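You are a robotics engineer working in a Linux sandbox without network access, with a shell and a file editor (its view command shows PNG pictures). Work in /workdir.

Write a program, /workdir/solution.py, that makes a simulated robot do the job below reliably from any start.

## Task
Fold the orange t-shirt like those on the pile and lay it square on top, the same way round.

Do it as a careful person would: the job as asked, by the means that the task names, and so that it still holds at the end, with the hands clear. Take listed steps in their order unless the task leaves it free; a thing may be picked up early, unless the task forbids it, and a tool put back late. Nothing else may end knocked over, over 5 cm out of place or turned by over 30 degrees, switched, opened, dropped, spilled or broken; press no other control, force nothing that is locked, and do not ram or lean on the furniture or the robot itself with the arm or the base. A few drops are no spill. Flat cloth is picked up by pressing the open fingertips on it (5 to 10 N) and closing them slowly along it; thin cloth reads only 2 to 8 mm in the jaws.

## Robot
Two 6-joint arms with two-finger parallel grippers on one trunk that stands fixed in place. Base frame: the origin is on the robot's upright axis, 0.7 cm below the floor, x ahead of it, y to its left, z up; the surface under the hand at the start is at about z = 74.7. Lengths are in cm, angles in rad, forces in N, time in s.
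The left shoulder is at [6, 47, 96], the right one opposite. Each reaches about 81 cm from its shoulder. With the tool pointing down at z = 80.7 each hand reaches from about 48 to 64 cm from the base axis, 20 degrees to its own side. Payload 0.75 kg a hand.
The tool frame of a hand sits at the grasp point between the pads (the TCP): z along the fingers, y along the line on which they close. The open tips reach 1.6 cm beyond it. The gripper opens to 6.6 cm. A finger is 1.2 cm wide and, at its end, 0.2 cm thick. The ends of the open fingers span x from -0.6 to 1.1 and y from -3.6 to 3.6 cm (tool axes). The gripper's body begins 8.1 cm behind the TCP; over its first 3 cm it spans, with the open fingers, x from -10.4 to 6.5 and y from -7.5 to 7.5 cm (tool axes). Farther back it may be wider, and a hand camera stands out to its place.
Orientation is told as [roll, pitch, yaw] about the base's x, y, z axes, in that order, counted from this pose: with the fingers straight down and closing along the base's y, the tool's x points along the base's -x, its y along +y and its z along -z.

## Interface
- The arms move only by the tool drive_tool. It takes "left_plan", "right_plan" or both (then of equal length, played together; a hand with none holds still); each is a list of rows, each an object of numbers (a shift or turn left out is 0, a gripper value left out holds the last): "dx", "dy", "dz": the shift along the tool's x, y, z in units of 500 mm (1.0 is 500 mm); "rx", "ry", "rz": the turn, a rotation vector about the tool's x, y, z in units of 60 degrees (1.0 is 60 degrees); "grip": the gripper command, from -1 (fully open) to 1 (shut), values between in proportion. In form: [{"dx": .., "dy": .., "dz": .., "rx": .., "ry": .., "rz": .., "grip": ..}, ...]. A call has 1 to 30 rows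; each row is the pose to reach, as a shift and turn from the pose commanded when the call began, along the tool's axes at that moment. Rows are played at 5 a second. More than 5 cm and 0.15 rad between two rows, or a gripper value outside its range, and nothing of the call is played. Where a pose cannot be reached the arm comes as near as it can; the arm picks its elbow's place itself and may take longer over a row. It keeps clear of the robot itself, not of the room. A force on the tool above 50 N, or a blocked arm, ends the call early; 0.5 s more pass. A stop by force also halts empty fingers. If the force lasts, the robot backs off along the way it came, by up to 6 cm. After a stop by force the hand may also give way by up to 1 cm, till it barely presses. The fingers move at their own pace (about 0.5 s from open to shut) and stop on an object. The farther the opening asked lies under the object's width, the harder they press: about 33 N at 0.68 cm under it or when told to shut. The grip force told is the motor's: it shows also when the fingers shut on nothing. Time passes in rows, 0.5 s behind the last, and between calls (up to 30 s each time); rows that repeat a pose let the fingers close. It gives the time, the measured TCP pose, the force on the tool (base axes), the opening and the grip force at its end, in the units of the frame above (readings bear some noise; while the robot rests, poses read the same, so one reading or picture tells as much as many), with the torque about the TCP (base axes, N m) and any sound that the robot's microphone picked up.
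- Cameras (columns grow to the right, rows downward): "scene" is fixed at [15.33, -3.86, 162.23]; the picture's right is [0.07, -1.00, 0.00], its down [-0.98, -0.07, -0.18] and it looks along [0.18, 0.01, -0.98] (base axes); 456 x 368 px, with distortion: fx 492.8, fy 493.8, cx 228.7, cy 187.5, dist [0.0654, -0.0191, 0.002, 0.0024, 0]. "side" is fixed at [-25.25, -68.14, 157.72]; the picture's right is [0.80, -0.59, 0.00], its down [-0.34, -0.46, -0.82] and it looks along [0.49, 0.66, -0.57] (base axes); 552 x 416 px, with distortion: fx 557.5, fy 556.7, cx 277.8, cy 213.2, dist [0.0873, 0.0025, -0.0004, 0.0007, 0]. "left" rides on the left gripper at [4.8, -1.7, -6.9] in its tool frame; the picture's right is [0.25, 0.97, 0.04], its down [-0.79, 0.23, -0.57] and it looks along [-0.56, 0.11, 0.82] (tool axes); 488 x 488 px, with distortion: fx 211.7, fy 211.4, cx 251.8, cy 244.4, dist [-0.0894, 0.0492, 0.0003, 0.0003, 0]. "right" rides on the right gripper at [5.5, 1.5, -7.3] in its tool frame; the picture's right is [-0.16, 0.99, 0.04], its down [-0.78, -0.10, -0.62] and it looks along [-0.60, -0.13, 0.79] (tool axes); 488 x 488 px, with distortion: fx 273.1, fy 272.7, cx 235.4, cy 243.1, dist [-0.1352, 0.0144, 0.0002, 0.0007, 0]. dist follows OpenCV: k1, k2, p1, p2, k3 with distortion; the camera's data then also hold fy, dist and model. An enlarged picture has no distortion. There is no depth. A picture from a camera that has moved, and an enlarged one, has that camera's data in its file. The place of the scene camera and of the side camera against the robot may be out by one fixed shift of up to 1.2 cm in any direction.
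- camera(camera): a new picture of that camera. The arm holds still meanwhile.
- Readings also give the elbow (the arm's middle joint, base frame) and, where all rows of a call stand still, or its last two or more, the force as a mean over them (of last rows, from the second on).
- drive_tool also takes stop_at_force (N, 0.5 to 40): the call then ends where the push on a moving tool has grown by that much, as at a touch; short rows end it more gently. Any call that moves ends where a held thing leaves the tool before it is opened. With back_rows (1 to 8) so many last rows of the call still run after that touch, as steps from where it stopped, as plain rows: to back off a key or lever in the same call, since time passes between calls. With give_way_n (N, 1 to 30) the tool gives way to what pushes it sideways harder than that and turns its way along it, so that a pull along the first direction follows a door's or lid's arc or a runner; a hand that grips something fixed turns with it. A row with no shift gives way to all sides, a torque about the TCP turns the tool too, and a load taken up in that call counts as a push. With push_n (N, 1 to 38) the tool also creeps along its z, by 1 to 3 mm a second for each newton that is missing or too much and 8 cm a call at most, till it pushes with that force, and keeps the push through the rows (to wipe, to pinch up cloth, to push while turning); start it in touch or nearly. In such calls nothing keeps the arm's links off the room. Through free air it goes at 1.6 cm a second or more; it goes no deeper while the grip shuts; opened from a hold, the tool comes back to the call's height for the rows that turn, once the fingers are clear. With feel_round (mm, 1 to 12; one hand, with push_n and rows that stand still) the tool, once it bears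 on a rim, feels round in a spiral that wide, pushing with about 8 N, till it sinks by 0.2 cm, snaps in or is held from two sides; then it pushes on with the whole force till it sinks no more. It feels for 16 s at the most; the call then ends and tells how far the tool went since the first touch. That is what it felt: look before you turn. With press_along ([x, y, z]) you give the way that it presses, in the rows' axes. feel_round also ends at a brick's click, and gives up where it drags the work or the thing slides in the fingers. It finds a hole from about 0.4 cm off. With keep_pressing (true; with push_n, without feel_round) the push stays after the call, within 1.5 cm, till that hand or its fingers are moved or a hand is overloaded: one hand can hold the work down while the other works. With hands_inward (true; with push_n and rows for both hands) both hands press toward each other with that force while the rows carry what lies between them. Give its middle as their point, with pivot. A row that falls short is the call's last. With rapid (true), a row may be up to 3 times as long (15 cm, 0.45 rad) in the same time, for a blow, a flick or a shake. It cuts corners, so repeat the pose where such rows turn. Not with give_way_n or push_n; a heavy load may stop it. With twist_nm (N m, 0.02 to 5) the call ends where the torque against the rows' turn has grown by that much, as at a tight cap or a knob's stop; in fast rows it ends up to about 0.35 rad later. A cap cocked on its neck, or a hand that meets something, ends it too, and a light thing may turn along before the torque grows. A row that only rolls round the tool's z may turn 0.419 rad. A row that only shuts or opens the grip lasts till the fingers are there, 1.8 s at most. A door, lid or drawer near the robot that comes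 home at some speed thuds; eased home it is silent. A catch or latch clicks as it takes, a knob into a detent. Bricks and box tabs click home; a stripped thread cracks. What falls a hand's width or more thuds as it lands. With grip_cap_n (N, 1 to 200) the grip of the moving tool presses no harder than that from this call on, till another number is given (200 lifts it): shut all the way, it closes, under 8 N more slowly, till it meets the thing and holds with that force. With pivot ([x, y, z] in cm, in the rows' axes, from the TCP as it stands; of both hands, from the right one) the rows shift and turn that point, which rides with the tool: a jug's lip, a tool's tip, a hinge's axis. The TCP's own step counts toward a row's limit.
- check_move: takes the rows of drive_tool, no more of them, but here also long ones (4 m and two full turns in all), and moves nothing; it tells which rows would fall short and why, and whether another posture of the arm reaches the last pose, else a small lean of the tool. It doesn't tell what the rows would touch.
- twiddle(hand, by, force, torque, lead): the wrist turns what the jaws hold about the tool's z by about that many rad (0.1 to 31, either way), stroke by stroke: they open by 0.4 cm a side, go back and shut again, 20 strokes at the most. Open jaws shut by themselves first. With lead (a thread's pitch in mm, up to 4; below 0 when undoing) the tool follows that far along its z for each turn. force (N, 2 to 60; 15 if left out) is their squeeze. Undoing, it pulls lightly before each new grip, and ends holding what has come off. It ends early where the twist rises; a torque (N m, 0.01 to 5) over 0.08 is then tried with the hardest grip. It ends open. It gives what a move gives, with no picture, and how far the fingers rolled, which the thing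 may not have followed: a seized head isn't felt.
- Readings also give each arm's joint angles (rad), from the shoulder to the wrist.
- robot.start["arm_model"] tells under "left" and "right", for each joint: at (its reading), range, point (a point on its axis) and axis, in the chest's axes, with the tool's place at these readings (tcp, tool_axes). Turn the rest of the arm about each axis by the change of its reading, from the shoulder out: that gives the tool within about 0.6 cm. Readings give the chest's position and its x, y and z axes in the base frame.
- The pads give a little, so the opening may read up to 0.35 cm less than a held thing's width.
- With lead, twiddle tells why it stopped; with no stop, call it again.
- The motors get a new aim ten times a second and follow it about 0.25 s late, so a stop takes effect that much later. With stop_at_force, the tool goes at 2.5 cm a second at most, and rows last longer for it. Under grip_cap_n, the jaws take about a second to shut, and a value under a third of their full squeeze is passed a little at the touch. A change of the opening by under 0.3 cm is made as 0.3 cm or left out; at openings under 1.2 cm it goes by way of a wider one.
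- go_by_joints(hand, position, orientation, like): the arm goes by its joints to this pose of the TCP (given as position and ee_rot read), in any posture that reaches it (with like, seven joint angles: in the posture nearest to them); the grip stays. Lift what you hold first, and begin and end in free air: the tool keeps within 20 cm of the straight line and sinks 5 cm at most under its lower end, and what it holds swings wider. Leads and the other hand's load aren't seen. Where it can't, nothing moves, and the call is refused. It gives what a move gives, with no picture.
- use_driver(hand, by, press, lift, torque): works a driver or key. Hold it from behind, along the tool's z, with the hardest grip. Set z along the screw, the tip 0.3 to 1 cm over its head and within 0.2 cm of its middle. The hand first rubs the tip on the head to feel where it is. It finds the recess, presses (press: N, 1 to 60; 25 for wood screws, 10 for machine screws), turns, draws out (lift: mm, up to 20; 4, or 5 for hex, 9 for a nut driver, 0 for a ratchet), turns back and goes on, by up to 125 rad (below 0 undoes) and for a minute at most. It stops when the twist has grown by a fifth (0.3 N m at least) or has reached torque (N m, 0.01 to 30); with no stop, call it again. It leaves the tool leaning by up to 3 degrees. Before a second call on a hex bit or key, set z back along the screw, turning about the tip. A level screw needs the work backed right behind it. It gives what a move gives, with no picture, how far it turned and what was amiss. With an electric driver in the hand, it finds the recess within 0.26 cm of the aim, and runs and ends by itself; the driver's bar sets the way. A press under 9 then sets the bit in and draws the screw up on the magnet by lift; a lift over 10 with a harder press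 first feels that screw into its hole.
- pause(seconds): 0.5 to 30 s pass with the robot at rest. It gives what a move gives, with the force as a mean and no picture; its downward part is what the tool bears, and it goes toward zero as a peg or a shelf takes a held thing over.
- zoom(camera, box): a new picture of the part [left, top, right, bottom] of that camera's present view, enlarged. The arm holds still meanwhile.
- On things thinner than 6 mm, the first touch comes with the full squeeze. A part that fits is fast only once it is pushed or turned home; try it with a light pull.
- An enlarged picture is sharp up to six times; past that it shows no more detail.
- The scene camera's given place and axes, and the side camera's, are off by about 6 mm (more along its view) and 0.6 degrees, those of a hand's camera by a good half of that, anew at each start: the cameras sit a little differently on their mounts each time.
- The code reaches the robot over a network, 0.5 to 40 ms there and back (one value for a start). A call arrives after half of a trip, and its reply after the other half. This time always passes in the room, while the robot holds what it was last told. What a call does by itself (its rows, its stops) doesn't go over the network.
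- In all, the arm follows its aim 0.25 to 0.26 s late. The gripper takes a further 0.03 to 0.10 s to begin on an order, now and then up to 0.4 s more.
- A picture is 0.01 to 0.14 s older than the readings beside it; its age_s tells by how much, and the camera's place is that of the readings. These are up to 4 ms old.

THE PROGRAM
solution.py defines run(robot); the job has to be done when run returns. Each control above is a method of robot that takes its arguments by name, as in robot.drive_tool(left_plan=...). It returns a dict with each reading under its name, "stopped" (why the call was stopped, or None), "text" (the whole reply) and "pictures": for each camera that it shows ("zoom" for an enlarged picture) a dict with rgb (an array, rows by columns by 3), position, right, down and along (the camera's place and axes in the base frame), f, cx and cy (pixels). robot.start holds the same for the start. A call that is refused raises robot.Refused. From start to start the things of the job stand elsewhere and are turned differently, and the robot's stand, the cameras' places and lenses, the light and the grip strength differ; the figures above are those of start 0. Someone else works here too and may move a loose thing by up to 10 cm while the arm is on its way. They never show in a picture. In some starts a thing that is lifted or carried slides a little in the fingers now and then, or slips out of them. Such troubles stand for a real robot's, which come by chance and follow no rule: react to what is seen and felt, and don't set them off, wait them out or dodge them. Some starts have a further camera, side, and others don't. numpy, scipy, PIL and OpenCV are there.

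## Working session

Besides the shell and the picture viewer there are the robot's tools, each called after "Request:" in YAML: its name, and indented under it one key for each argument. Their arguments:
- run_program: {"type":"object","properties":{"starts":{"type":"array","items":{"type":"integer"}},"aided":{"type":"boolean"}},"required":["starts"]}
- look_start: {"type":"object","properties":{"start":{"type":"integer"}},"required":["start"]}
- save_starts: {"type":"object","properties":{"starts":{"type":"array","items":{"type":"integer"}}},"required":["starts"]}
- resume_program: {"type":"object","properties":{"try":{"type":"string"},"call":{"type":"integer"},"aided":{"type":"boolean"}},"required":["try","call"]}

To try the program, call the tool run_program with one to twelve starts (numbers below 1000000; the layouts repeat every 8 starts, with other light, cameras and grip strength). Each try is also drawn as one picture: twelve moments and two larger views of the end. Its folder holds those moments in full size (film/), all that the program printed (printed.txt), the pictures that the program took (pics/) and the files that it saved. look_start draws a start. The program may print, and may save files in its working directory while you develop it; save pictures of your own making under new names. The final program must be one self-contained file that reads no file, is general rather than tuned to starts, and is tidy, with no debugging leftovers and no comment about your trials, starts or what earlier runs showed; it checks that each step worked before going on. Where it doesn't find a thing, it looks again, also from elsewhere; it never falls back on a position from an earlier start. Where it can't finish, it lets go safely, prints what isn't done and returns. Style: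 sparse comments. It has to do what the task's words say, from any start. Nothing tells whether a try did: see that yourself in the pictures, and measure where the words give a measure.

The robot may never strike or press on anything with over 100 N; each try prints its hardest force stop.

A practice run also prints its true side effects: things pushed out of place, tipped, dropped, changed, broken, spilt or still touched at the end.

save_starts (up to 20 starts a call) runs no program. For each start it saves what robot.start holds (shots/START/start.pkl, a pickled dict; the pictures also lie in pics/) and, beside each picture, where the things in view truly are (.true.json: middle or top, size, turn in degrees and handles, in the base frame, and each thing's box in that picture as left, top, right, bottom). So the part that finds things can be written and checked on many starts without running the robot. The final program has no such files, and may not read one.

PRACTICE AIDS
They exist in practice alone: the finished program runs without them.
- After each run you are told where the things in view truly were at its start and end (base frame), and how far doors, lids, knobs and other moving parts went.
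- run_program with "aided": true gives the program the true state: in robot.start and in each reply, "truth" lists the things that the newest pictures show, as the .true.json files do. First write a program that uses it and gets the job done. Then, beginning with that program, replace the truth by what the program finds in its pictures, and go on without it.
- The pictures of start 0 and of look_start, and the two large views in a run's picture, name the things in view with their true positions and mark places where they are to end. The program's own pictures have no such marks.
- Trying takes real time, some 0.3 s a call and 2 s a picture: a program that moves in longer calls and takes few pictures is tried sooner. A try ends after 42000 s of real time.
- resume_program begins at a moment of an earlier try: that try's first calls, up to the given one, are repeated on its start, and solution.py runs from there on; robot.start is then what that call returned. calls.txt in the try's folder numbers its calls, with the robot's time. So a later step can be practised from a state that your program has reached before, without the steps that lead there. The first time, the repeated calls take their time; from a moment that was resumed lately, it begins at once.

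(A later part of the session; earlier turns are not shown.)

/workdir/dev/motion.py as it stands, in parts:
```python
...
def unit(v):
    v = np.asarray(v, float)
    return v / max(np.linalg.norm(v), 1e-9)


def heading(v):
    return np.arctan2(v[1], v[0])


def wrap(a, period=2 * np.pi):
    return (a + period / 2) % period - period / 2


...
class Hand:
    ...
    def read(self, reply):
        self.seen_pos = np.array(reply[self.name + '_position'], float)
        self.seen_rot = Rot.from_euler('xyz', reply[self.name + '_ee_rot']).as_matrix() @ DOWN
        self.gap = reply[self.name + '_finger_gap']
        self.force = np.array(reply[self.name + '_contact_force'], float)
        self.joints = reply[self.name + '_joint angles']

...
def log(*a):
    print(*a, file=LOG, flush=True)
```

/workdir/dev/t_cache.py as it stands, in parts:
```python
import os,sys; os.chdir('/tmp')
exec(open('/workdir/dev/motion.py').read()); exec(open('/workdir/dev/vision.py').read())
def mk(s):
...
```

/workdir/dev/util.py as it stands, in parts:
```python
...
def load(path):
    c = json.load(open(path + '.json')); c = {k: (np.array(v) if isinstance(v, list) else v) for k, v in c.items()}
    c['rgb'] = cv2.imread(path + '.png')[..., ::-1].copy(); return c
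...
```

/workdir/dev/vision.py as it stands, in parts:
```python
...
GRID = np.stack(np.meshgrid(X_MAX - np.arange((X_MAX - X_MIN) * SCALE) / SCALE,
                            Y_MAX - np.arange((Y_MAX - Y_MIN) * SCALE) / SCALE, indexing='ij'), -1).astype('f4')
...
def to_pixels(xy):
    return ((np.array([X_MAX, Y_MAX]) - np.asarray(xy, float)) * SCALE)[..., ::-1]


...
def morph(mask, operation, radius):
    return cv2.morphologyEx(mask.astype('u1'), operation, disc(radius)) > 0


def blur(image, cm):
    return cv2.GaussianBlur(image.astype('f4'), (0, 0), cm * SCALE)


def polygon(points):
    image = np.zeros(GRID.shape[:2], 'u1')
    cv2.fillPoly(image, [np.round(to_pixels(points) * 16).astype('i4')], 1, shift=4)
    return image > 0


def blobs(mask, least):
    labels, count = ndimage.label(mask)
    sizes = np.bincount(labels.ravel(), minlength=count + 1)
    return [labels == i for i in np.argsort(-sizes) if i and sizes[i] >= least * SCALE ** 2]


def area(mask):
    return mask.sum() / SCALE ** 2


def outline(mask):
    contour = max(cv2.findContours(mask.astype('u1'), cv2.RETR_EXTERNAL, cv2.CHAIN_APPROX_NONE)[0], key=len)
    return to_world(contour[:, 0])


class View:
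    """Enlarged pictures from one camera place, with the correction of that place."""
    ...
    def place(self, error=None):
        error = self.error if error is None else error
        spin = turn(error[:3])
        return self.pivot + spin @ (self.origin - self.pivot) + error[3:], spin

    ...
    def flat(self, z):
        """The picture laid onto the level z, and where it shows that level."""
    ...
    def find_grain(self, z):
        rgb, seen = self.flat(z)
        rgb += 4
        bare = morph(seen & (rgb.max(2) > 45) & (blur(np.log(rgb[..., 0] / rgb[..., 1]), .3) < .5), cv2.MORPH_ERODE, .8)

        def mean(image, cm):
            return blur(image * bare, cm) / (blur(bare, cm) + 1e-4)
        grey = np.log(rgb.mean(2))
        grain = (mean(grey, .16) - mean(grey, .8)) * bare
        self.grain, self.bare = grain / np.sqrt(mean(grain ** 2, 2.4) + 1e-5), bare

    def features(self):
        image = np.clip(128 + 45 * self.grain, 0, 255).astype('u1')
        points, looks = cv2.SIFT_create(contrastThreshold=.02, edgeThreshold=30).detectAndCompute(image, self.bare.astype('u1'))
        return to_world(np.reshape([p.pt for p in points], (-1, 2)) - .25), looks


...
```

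View /workdir/m.png

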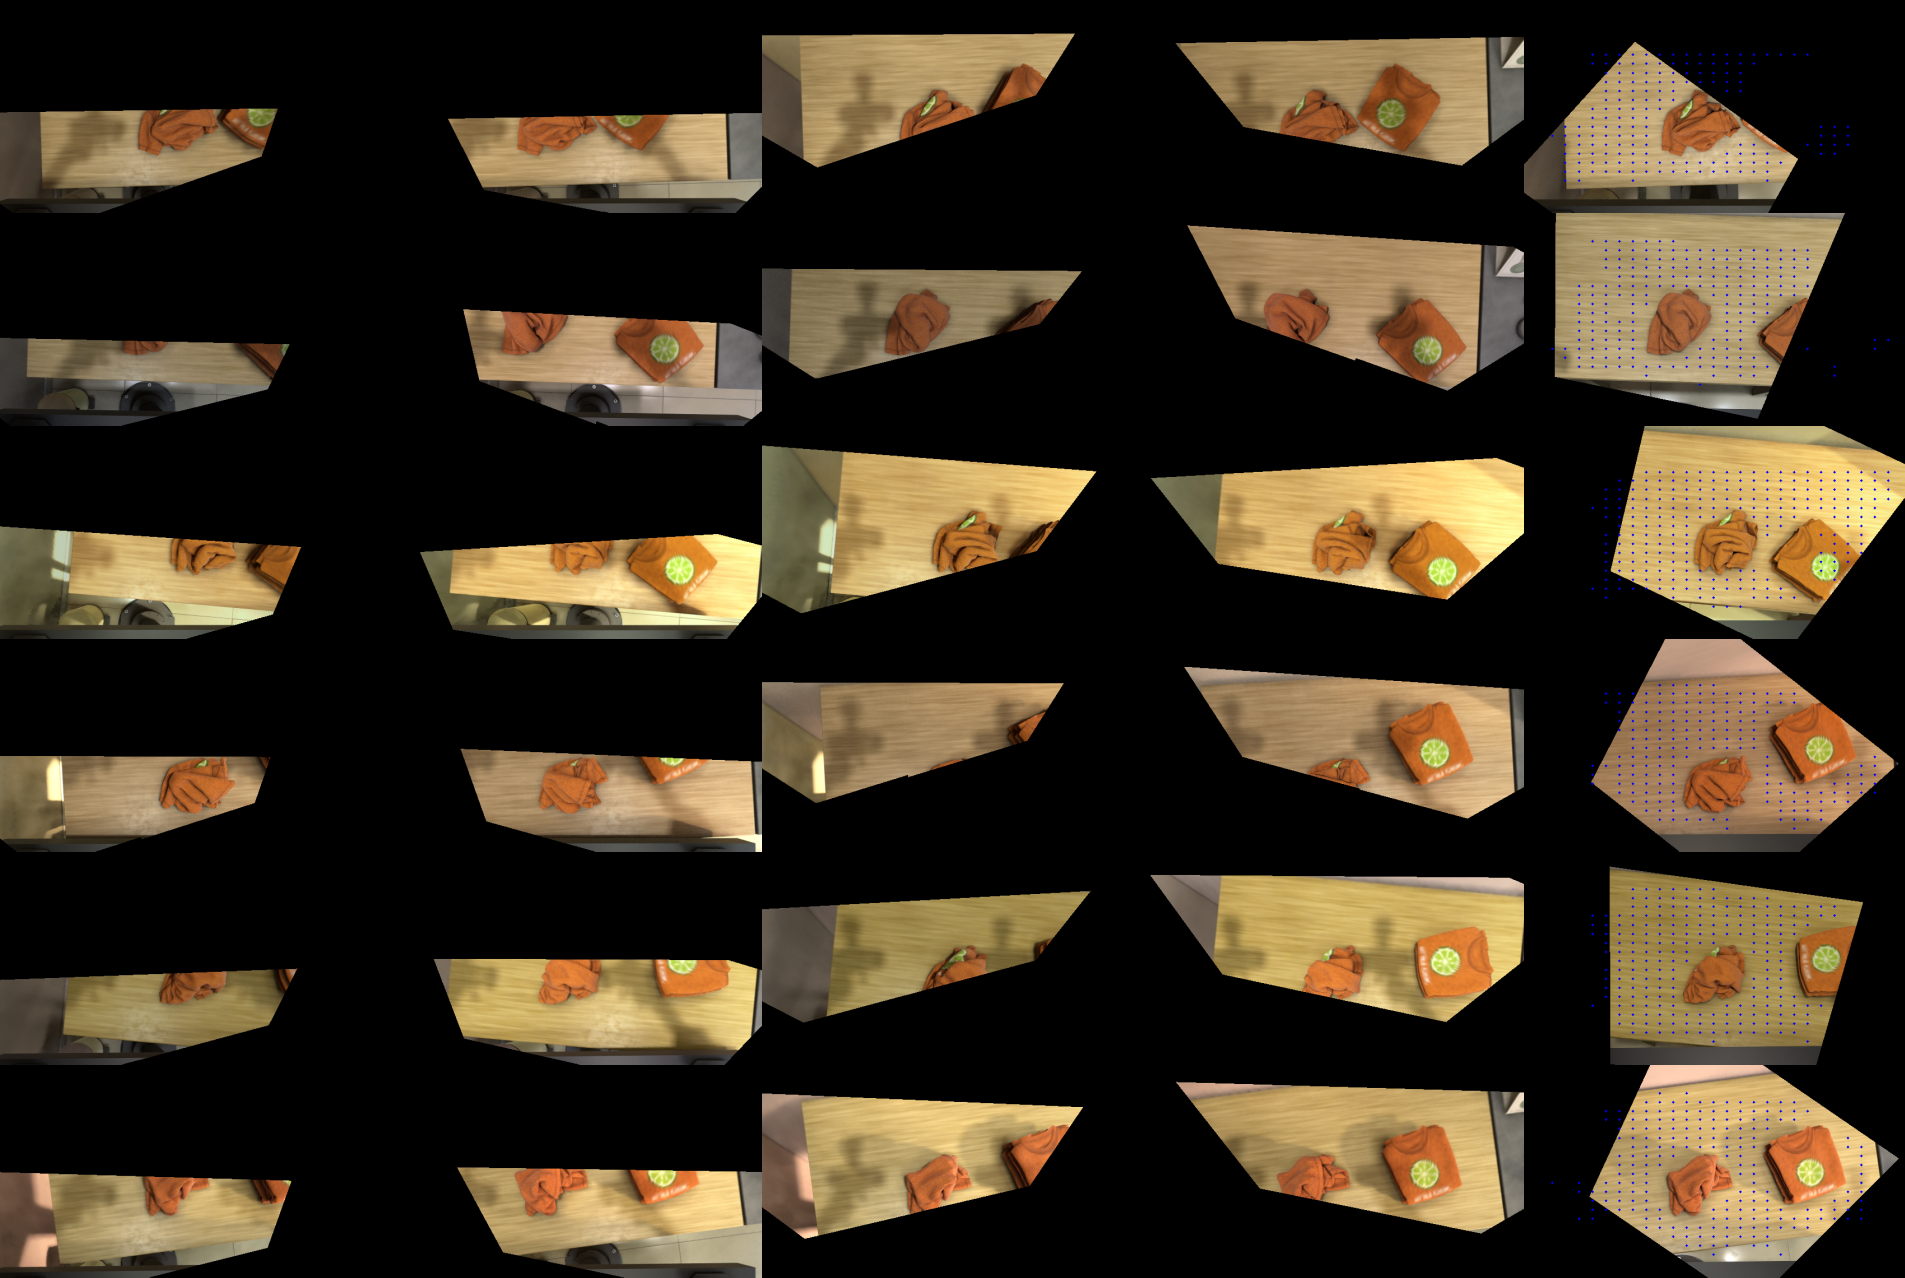

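```bash
cd /workdir && cat > dev/scene.py <<'E'
def chroma(rgb):
    logs = np.log(blur(rgb, .15) + 4)
    return logs[..., :2] - logs[..., 1:]


def frame(angle):
    return np.array([[np.cos(angle), np.sin(angle)], [-np.sin(angle), np.cos(angle)]])


def middle(mask):
    return GRID[mask].mean(0).astype(float)


def hull(points):
    return cv2.convexHull(np.float32(points))[:, 0].astype(float)


def depth_inside(corners, points):
    """How far points lie inside a convex polygon (negative: outside)."""
    edges = np.roll(corners, -1, 0) - corners
    normals = edges[:, ::-1] * [-1, 1] / np.linalg.norm(edges, axis=1, keepdims=True)
    normals *= np.sign(np.sum(normals * (corners.mean(0) - corners), axis=1, keepdims=True))
    return (np.asarray(points) @ normals.T - np.sum(normals * corners, axis=1)).min(-1)


def find_table(views, spots):
    """Corners of the table: its grain is alike in all views only as far as its top goes."""
    agree, weight = np.zeros((2, *GRID.shape[:2]), 'f4')
    for i, a in enumerate(views):
        for b in views[:i]:
            agree += a.grain * b.grain
            weight += (a.grain ** 2 + b.grain ** 2) / 2 * (a.bare & b.bare)
    inner = polygon(hull(spots))
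    slopes = np.concatenate([np.stack(np.gradient(v.grain), -1)[inner & v.bare] for v in views])
    axes = frame(wrap(heading(np.linalg.eigh(slopes.T @ slopes)[1][:, 1]), np.pi / 2))
    local, held = GRID @ axes.T, spots @ axes.T
    low, high = np.percentile(held, [8, 92], axis=0)
    limits = np.zeros((2, 2))
    for k in (0, 1):
        band = (local[..., 1 - k] > low[1 - k]) & (local[..., 1 - k] < high[1 - k])
        for j, (sign, begin) in enumerate(((-1, low[k]), (1, high[k]))):
            bins = np.floor(2 * sign * (local[..., k] - begin)).astype(int)
            use = band & (bins >= 0)
            a, w = (np.convolve(np.bincount(bins[use], v[use], 400), np.ones(3), 'same') for v in (agree, weight))
            limits[j, k] = begin + sign * np.argmax((a < .3 * w) | (w < 20)) / 2
    return np.array([[limits[i, 0], limits[j, 1]] for i, j in ((0, 0), (1, 0), (1, 1), (0, 1))]) @ axes
E
cat > dev/t_col.py <<'E'
import os,sys; os.chdir('/tmp')
for f in ('motion','vision','scene'): exec(open(f'/workdir/dev/{f}.py').read())
np.set_printoptions(precision=2,suppress=True,linewidth=200)
D=pickle.load(open('/workdir/dev/cache.pkl','rb')); ims=[]
for i,d in D.items():
    V=[]
    for tiles,tool,e in d['views']:
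        v=View(tiles,tool); v.error=e; v.find_grain(d['z']); V.append(v)
    T=find_table(V,d['pts']); F=[v.flat(d['z']) for v in V]
    im=(sum(f[0] for f in F)/np.maximum(sum(f[1]*1. for f in F),1)[...,None]).clip(0,255).astype('u1')
    cv2.polylines(im,[to_pixels(T).astype('i4')],True,(0,0,255),1); ims.append(im)
    top=polygon(T); s=''
    for (rgb,seen),v in zip(F,V):
        c=chroma(rgb); t=np.median(c[top&v.bare],0); m=top&seen&(c[...,0]>t[0]+.3); s+=' %s %s'%(t,np.median(c[m],0)-t)
    print(i,s)
ims+= [ims[0]*0]*2
cv2.imwrite('/workdir/m.png',np.vstack([np.hstack(ims[i:i+3]) for i in (0,3,6,9)])[...,::-1])
E
python3 dev/t_col.py
```

```text
1  [0.16 0.36] [0.43 0.33] [0.16 0.34] [0.44 0.34] [0.16 0.39] [0.42 0.29] [0.17 0.38] [0.44 0.39] [0.14 0.34] [0.43 0.33]
2  [0.12 0.28] [0.42 0.23] [0.19 0.3 ] [0.42 0.29] [0.13 0.31] [0.41 0.2 ] [0.2  0.34] [0.42 0.28] [0.12 0.32] [0.4 0.2]
4  [0.17 0.45] [0.35 0.53] [0.18 0.48] [0.36 0.65] [0.18 0.5 ] [0.34 0.46] [0.2  0.51] [0.34 0.56] [0.17 0.51] [0.32 0.48]
5  [0.17 0.34] [0.44 0.8 ] [0.2  0.34] [0.43 0.71] [0.18 0.37] [0.43 0.77] [0.2  0.37] [0.45 0.88] [0.21 0.35] [0.45 0.82]
8  [0.17 0.31] [0.41 0.46] [0.19 0.31] [0.4  0.43] [0.2  0.36] [0.42 0.46] [0.2  0.33] [0.41 0.53] [0.26 0.34] [0.4  0.47]
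10  [0.28 0.17] [0.36 0.48] [0.31 0.18] [0.37 0.56] [0.29 0.19] [0.33 0.46] [0.32 0.2 ] [0.35 0.55] [0.27 0.14] [0.36 0.5 ]
11  [0.13 0.49] [0.44 0.27] [0.15 0.52] [0.41 0.26] [0.14 0.57] [0.43 0.23] [0.16 0.56] [0.41 0.24] [0.15 0.59] [0.42 0.27]
12  [0.12 0.19] [0.38 0.73] [0.16 0.21] [0.39 0.85] [0.13 0.22] [0.34 0.65] [0.17 0.23] [0.36 0.75] [0.16 0.18] [0.37 0.73]
14  [0.13 0.39] [0.48 0.25] [0.16 0.42] [0.48 0.22] [0.15 0.45] [0.45 0.18] [0.17 0.45] [0.48 0.26] [0.16 0.41] [0.46 0.23]
15  [0.22 0.26] [0.35 0.38] [0.22 0.25] [0.34 0.41] [0.23 0.28] [0.34 0.35] [0.24 0.29] [0.32 0.44] [0.2  0.27] [0.33 0.35]
```

View /workdir/m.png

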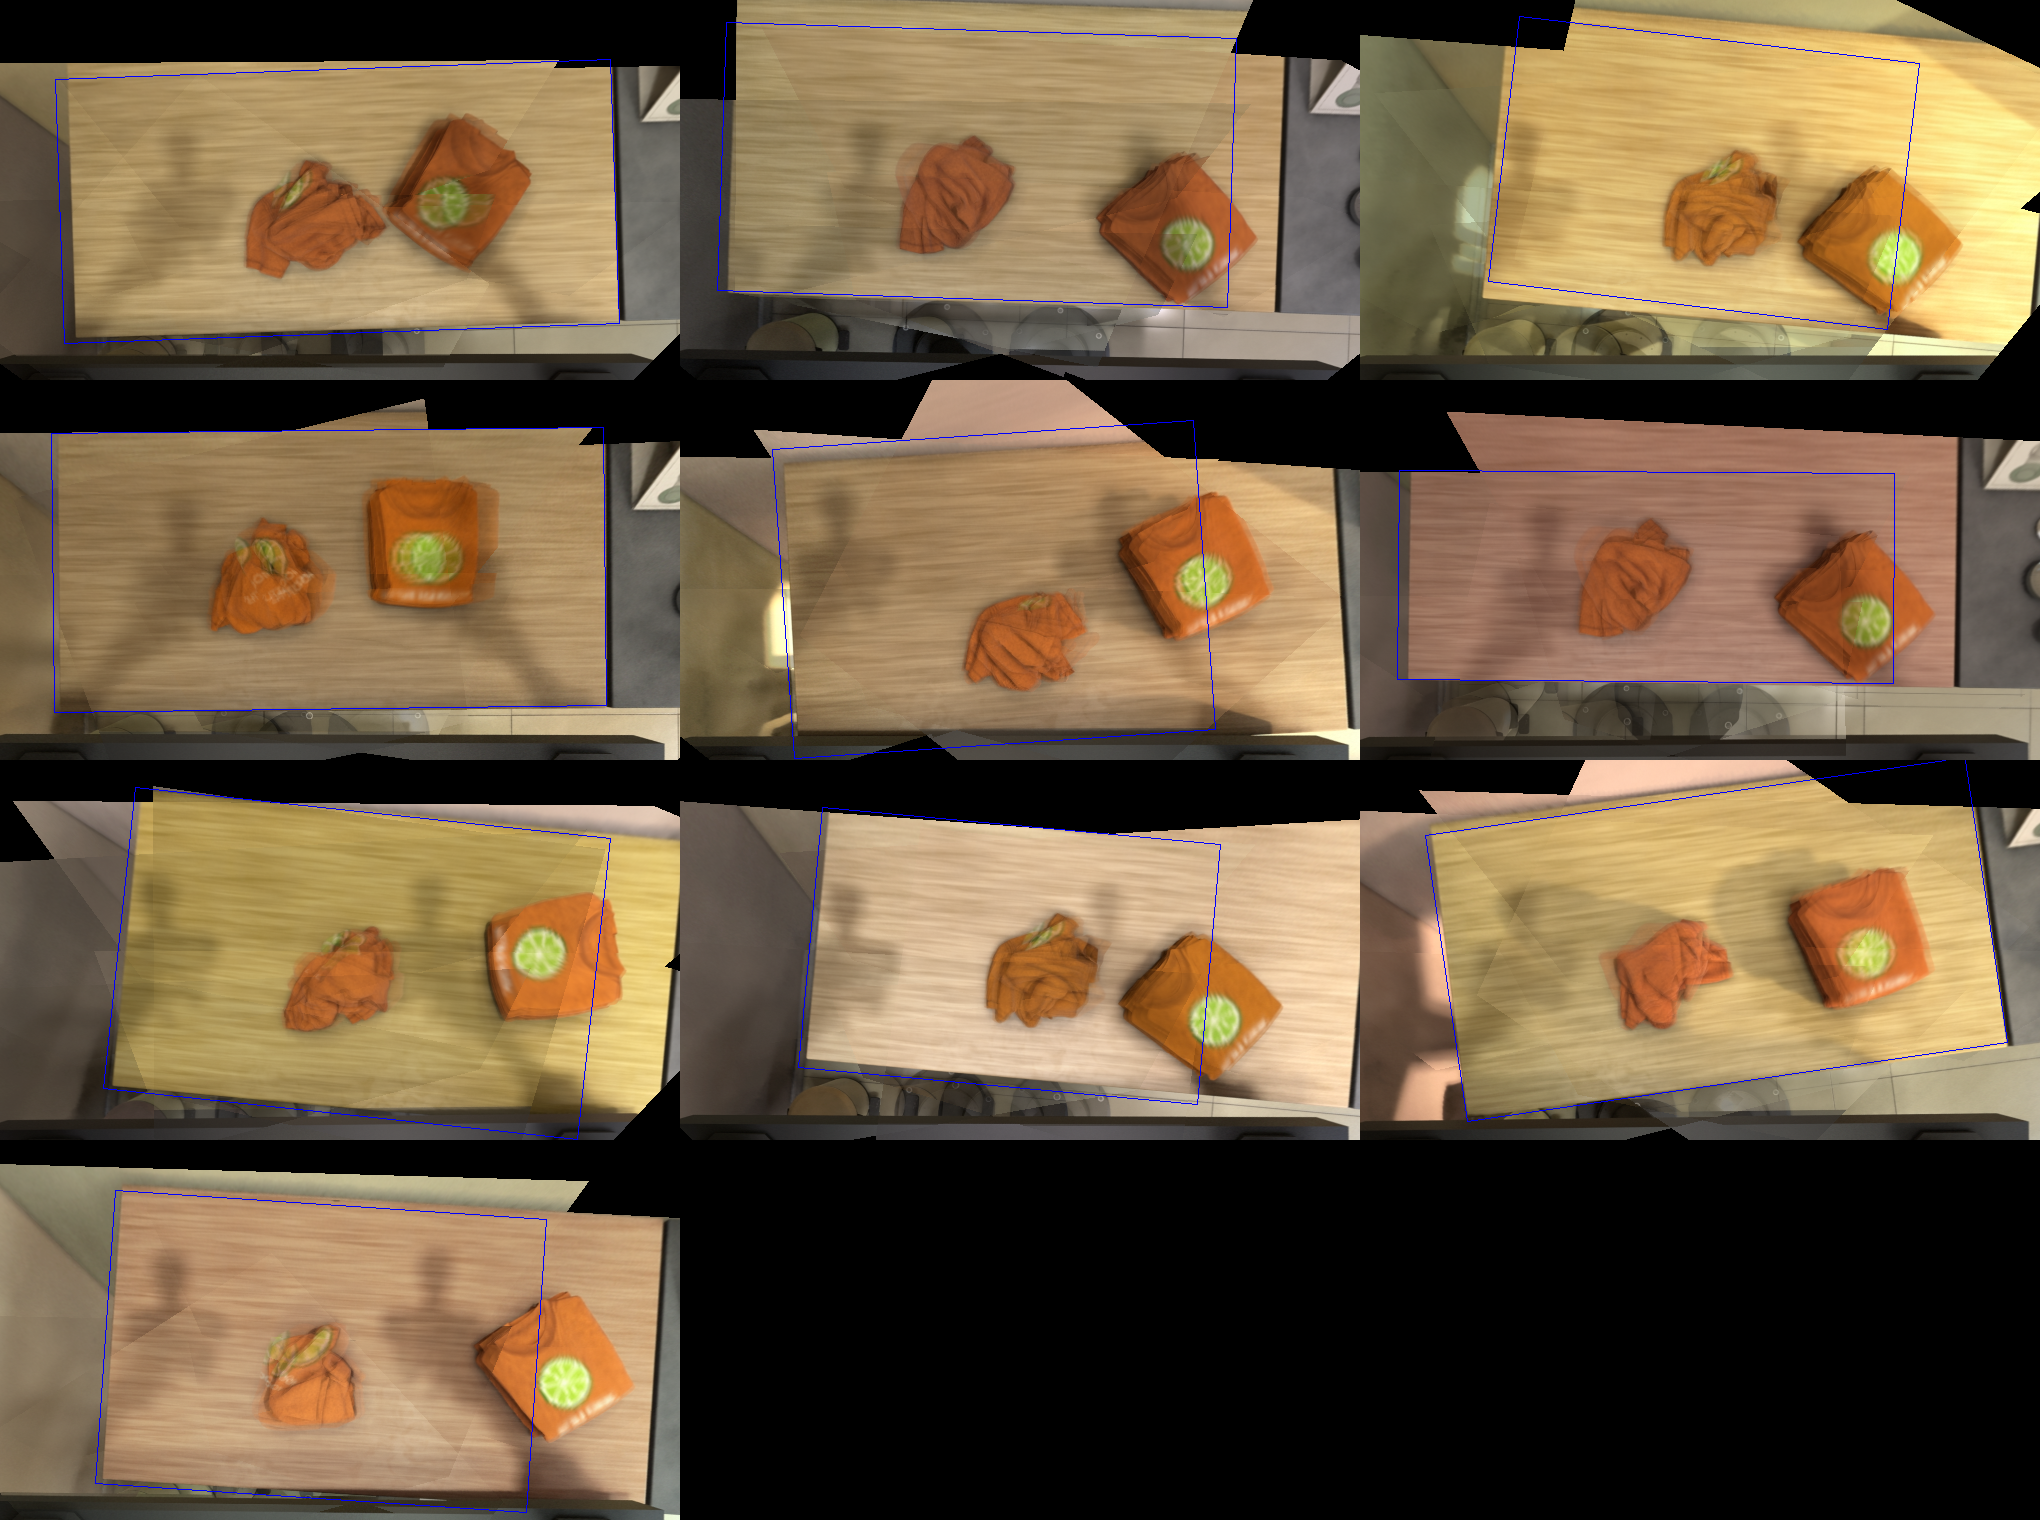

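```bash
cd /workdir && python3 - <<'E'
import re
s=open('dev/vision.py').read()
s=s.replace('''        rgb, seen = self.flat(z)
        rgb += 4
        bare = morph(seen & (rgb.max(2) > 45) & (blur(np.log(rgb[..., 0] / rgb[..., 1]), .3) < .5), cv2.MORPH_ERODE, .8)
''','''        rgb, seen = self.flat(z)
        seen = seen & (rgb.max(2) > 40)
        red = chroma(rgb)[..., 0]
        bare = morph(seen & (abs(red - np.median(red[seen])) < .17), cv2.MORPH_ERODE, .8)
''').replace("grey = np.log(rgb.mean(2))","grey = np.log(rgb.mean(2) + 4)").replace("self.grain, self.bare = grain / np.sqrt(mean(grain ** 2, 2.4) + 1e-5), bare","self.grain, self.bare, self.rgb = grain / np.sqrt(mean(grain ** 2, 2.4) + 1e-5), bare, rgb")
s=s.replace('''    def features(self):''','''    def classify(self, z, table):
        """Which parts of the level z show cloth, the print's green, or bare table."""
        self.rgb, seen = self.flat(z)
        self.seen = seen = morph(seen, cv2.MORPH_ERODE, .4)
        tint, light = chroma(self.rgb), self.rgb.max(2)
        sample = seen & table & (light > 40)
        if area(sample) < 50:
            self.cloth = self.green = self.clear = sample & False
            return
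        wood = sample & (tint[..., 0] < np.percentile(tint[sample, 0], 25) + .12)
        self.green = seen & (tint[..., 0] < min(np.median(tint[wood, 0]) - .17, .02)) & (tint[..., 1] > .2) & (light > 40)
        tint -= np.median(tint[wood], 0)
        red = sample & (tint[..., 0] > .25)
        orange = np.median(tint[red], 0) if area(red) > 30 else np.array([.4, .4])
        weights = orange * [1, .25]
        share = tint @ (weights / (weights @ orange))
        cloth = morph(seen & (share > .55) & (tint[..., 0] > .12), cv2.MORPH_OPEN, .2)
        self.green = morph(morph(self.green, cv2.MORPH_CLOSE, .6), cv2.MORPH_OPEN, .4) & morph(cloth, cv2.MORPH_DILATE, 5)
        self.cloth = ndimage.binary_fill_holes(morph(cloth | self.green, cv2.MORPH_CLOSE, .3))
        self.clear = seen & ~self.cloth & (abs(share) < .55) & (light > .35 * np.median(light[wood]))

    def features(self):''')
open('dev/vision.py','w').write(s)
s=open('dev/scene.py').read()
s=s[:s.index('    limits = np.zeros((2, 2))')]+'''    steps = sum(np.linalg.norm(np.gradient(blur(np.log(v.rgb + 4), .3), axis=(0, 1)), axis=(0, 3)) * morph(v.rgb.max(2) > 0, cv2.MORPH_ERODE, 1.2)
                for v in views)
    limits = np.zeros((2, 2))
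    for k in (0, 1):
        band = (local[..., 1 - k] > low[1 - k]) & (local[..., 1 - k] < high[1 - k])
        for j, (sign, begin) in enumerate(((-1, low[k]), (1, high[k]))):
            bins = np.floor(2 * sign * (local[..., k] - begin)).astype(int) + 8
            use = band & (bins >= 0)
            a, w, step = (np.convolve(np.bincount(bins[use], v[use], 400), np.ones(3), 'same') for v in (agree, weight, steps))
            end = 8 + np.argmax(((a < .3 * w) | (w < 20))[8:])
            limits[j, k] = begin + sign * (end - 15.5 + np.argmax(step[end - 8:end + 8])) / 2
    return np.array([[limits[i, 0], limits[j, 1]] for i, j in ((0, 0), (1, 0), (1, 1), (0, 1))]) @ axes


class Block:
    """A stack of folded cloth as an upright box; angle is the heading of its collar end."""

    def __init__(self, centre, angle, length, width, height):
        self.centre, self.angle = np.array(centre, float), angle
        self.length, self.width, self.height = length, width, height
        self.axes = frame(angle)

    def corners(self, margin=0):
        half = np.array([self.length, self.width]) / 2 + margin
        return self.centre + np.array([[1, 1], [-1, 1], [-1, -1], [1, -1]]) * half @ self.axes

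    def shadow(self, view, z, margin=0):
        """The part of the table that the block hides from a view."""
        eye, corners = view.place()[0], self.corners(margin)
        return hull([*corners, *(eye[:2] + (corners - eye[:2]) * (eye[2] - z) / (eye[2] - z - self.height - margin))])


def rim(view, mask):
    """Points where mask borders on bare table in a view."""
    edge = morph(mask, cv2.MORPH_DILATE, .2) & ~mask
    return GRID[edge & view.clear][::2].astype(float)


def fit_block(views, z, guess, spread, reach=3.5):
    """The block whose outline suits all views best, and the share of the outline that lies on it."""
    start = np.array([*guess.centre, guess.angle, guess.length, guess.width, guess.height])
    x = start
    for reach, noise in ((reach, 1.), (2., .3)):
        rims = []
        for view in views:
            points = rim(view, view.cloth)
            rims.append(points[depth_inside(Block(x[:2], *x[2:]).shadow(view, z), points) > -reach])

        def gaps(x):
            block = Block(x[:2], *x[2:])
            return np.concatenate([depth_inside(block.shadow(v, z), points) + .1 for v, points in zip(views, rims)])

        def residuals(x):
            g = gaps(x) / noise
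            return np.concatenate([.3 * g / (1 + g ** 2) ** .4, (x - start) / spread])
        x = least_squares(residuals, x, diff_step=1e-3, x_scale=[1, 1, .1, 1, 1, 1], max_nfev=25).x
    g = gaps(x)
    return Block(x[:2], *x[2:]), np.sum(abs(g) < .7) / (len(g) + 20)


def limes(view, z, height):
    """Middles and radii of the whole, round green prints that a view shows, taken to lie at height."""
    eye, found = view.place()[0], []
    shrink = (eye[2] - z - height) / (eye[2] - z)
    for blob in blobs(ndimage.binary_fill_holes(view.green), 25):
        centre, radius = cv2.minEnclosingCircle(np.float32(outline(blob)))
        if area(blob) > .78 * np.pi * radius ** 2 and view.seen[morph(blob, cv2.MORPH_DILATE, .4)].all():
            found.append((eye[:2] + (middle(blob) - eye[:2]) * shrink, np.sqrt(area(blob) / np.pi) * shrink))
    return found
'''
open('dev/scene.py','w').write(s)
E
cat > dev/t_col.py <<'E'
import os,sys; os.chdir('/tmp')
for f in ('motion','vision','scene'): exec(open(f'/workdir/dev/{f}.py').read())
np.set_printoptions(precision=2,suppress=True,linewidth=200)
D=pickle.load(open('/workdir/dev/cache.pkl','rb')); ims=[]
for i,d in D.items():
    V=[]; z=d['z']
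    for tiles,tool,e in d['views']:
        v=View(tiles,tool); v.error=e; v.find_grain(z); V.append(v)
    T=find_table(V,d['pts']); top=polygon(T); t0=time.process_time()
    for v in V: v.classify(z,top)
    t1=time.process_time()
    im=(sum(v.rgb*v.seen[...,None] for v in V)/np.maximum(sum(v.seen*1. for v in V),1)[...,None]).clip(0,255).astype('u1')
    cv2.polylines(im,[to_pixels(T).astype('i4')],True,(0,0,255),1); ims.append(im)
    Ls=[l for v in V for l in limes(v,z,6)]; print(i,'limes',[(l[0],round(l[1],1)) for l in Ls])
    lime=Ls[0][0]
    inside=np.any([v.cloth for v in V],0)&~np.any([v.clear for v in V],0)
    A=np.arange(0,6.28,.1); sc=[]
    for a in A:
        b=Block(lime+3.4*frame(a)[0],a,22,19,6); sc.append(inside[polygon(b.corners())].mean()-inside[polygon(b.corners(2))&~polygon(b.corners())].mean())
    a=A[np.argmax(sc)]; b,q=fit_block(V,z,Block(lime+3.4*frame(a)[0],a,22,19,6),[5,5,.5,2,2,1])
    tp=max([o for o in d['truth'] if 'folded' in o['name']],key=lambda o:o['top_z']); C=np.array(tp['corners']); k=np.argmin(C[:,2]); ax=unit(C[k,:2]-C[(k+1)%4,:2])
    print('   fit %.2f'%q,(b.centre-tp['centre'][:2])@b.axes.T,'dA %.1f'%np.degrees(wrap(b.angle-heading(ax))),np.array([b.length,b.width,b.height]),'lime',(lime-b.centre)@b.axes.T,'t %.1f %.1f'%(t1-t0,time.process_time()-t1))
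    for v,col in zip(V,[(255,0,0),(0,160,0),(255,0,255),(0,255,255),(255,255,255)]):
        for p in rim(v,v.cloth): cv2.circle(im,tuple(to_pixels(p).round().astype(int).tolist()),0,col,-1)
    cv2.polylines(im,[to_pixels(b.corners()).astype('i4')],True,(0,0,255),1); cv2.polylines(im,[to_pixels(C[:,:2]).astype('i4')],True,(0,0,0),1)
ims+= [ims[0]*0]*2
cv2.imwrite('/workdir/m.png',np.vstack([np.hstack(ims[i:i+3]) for i in (0,3,6,9)])[...,::-1])
E
python3 dev/t_col.py
```

```text
1 limes [(array([ 45.71, -23.53]), np.float64(4.0))]
   fit 0.57 [-0.05 -0.24] dA 2.1 [21.42 19.78  5.23] lime [-3.78  1.11] t 0.7 0.2
2 limes [(array([ 38.15, -35.22]), np.float64(4.2)), (array([ 38.2 , -35.19]), np.float64(4.3))]
   fit 0.68 [ 0.32 -0.17] dA -86.6 [19.82 19.87  5.59] lime [-1.44 -3.85] t 0.7 0.2
4 limes [(array([ 35.7 , -40.02]), np.float64(4.4)), (array([ 35.78, -39.95]), np.float64(4.5)), (array([ 35.67, -39.86]), np.float64(4.5))]
   fit 0.82 [0.35 0.49] dA -86.1 [19.74 19.57  5.38] lime [-1.38 -3.87] t 0.7 0.2
5 limes [(array([ 50.15, -18.4 ]), np.float64(4.4)), (array([ 50.16, -18.91]), np.float64(4.3))]
   fit 0.70 [0.03 0.02] dA -90.6 [20.32 21.66  5.07] lime [-1.16 -3.72] t 0.7 0.2
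8 limes [(array([ 45.7 , -37.41]), np.float64(4.4)), (array([ 45.71, -37.31]), np.float64(3.9))]
   fit 0.79 [-0.23 -0.87] dA 0.5 [22.46 19.7   4.96] lime [-3.55  1.49] t 0.7 0.2
10 limes [(array([ 38.8 , -35.01]), np.float64(3.9)), (array([ 38.84, -35.02]), np.float64(3.9))]
   fit 0.72 [ 0.99 -0.35] dA 4.2 [20.93 19.8   5.5 ] lime [-4.38  1.21] t 0.7 0.2
11 limes [(array([ 47.21, -40.79]), np.float64(4.0)), (array([ 47.24, -40.83]), np.float64(4.2))]
   fit 0.69 [-0.16 -0.08] dA 2.6 [20.68 20.31  5.8 ] lime [-3.55  0.94] t 0.7 0.2
12 limes [(array([ 35.41, -40.09]), np.float64(4.2)), (array([ 35.42, -40.  ]), np.float64(4.3))]
   fit 0.73 [0.07 0.15] dA -85.6 [19.66 19.4   5.49] lime [-1.3  -3.76] t 0.7 0.2
14 limes [(array([ 47.32, -34.35]), np.float64(3.6)), (array([ 47.32, -34.29]), np.float64(3.6))]
   fit 0.75 [ 0.02 -0.06] dA 0.4 [22.26 19.59  4.97] lime [-3.37  1.31] t 0.7 0.2
15 limes [(array([ 38.55, -45.33]), np.float64(4.4)), (array([ 38.62, -45.44]), np.float64(4.4))]
   fit 0.74 [0.82 0.71] dA 0.1 [20.68 19.26  5.39] lime [-4.43  1.34] t 0.7 0.2
```

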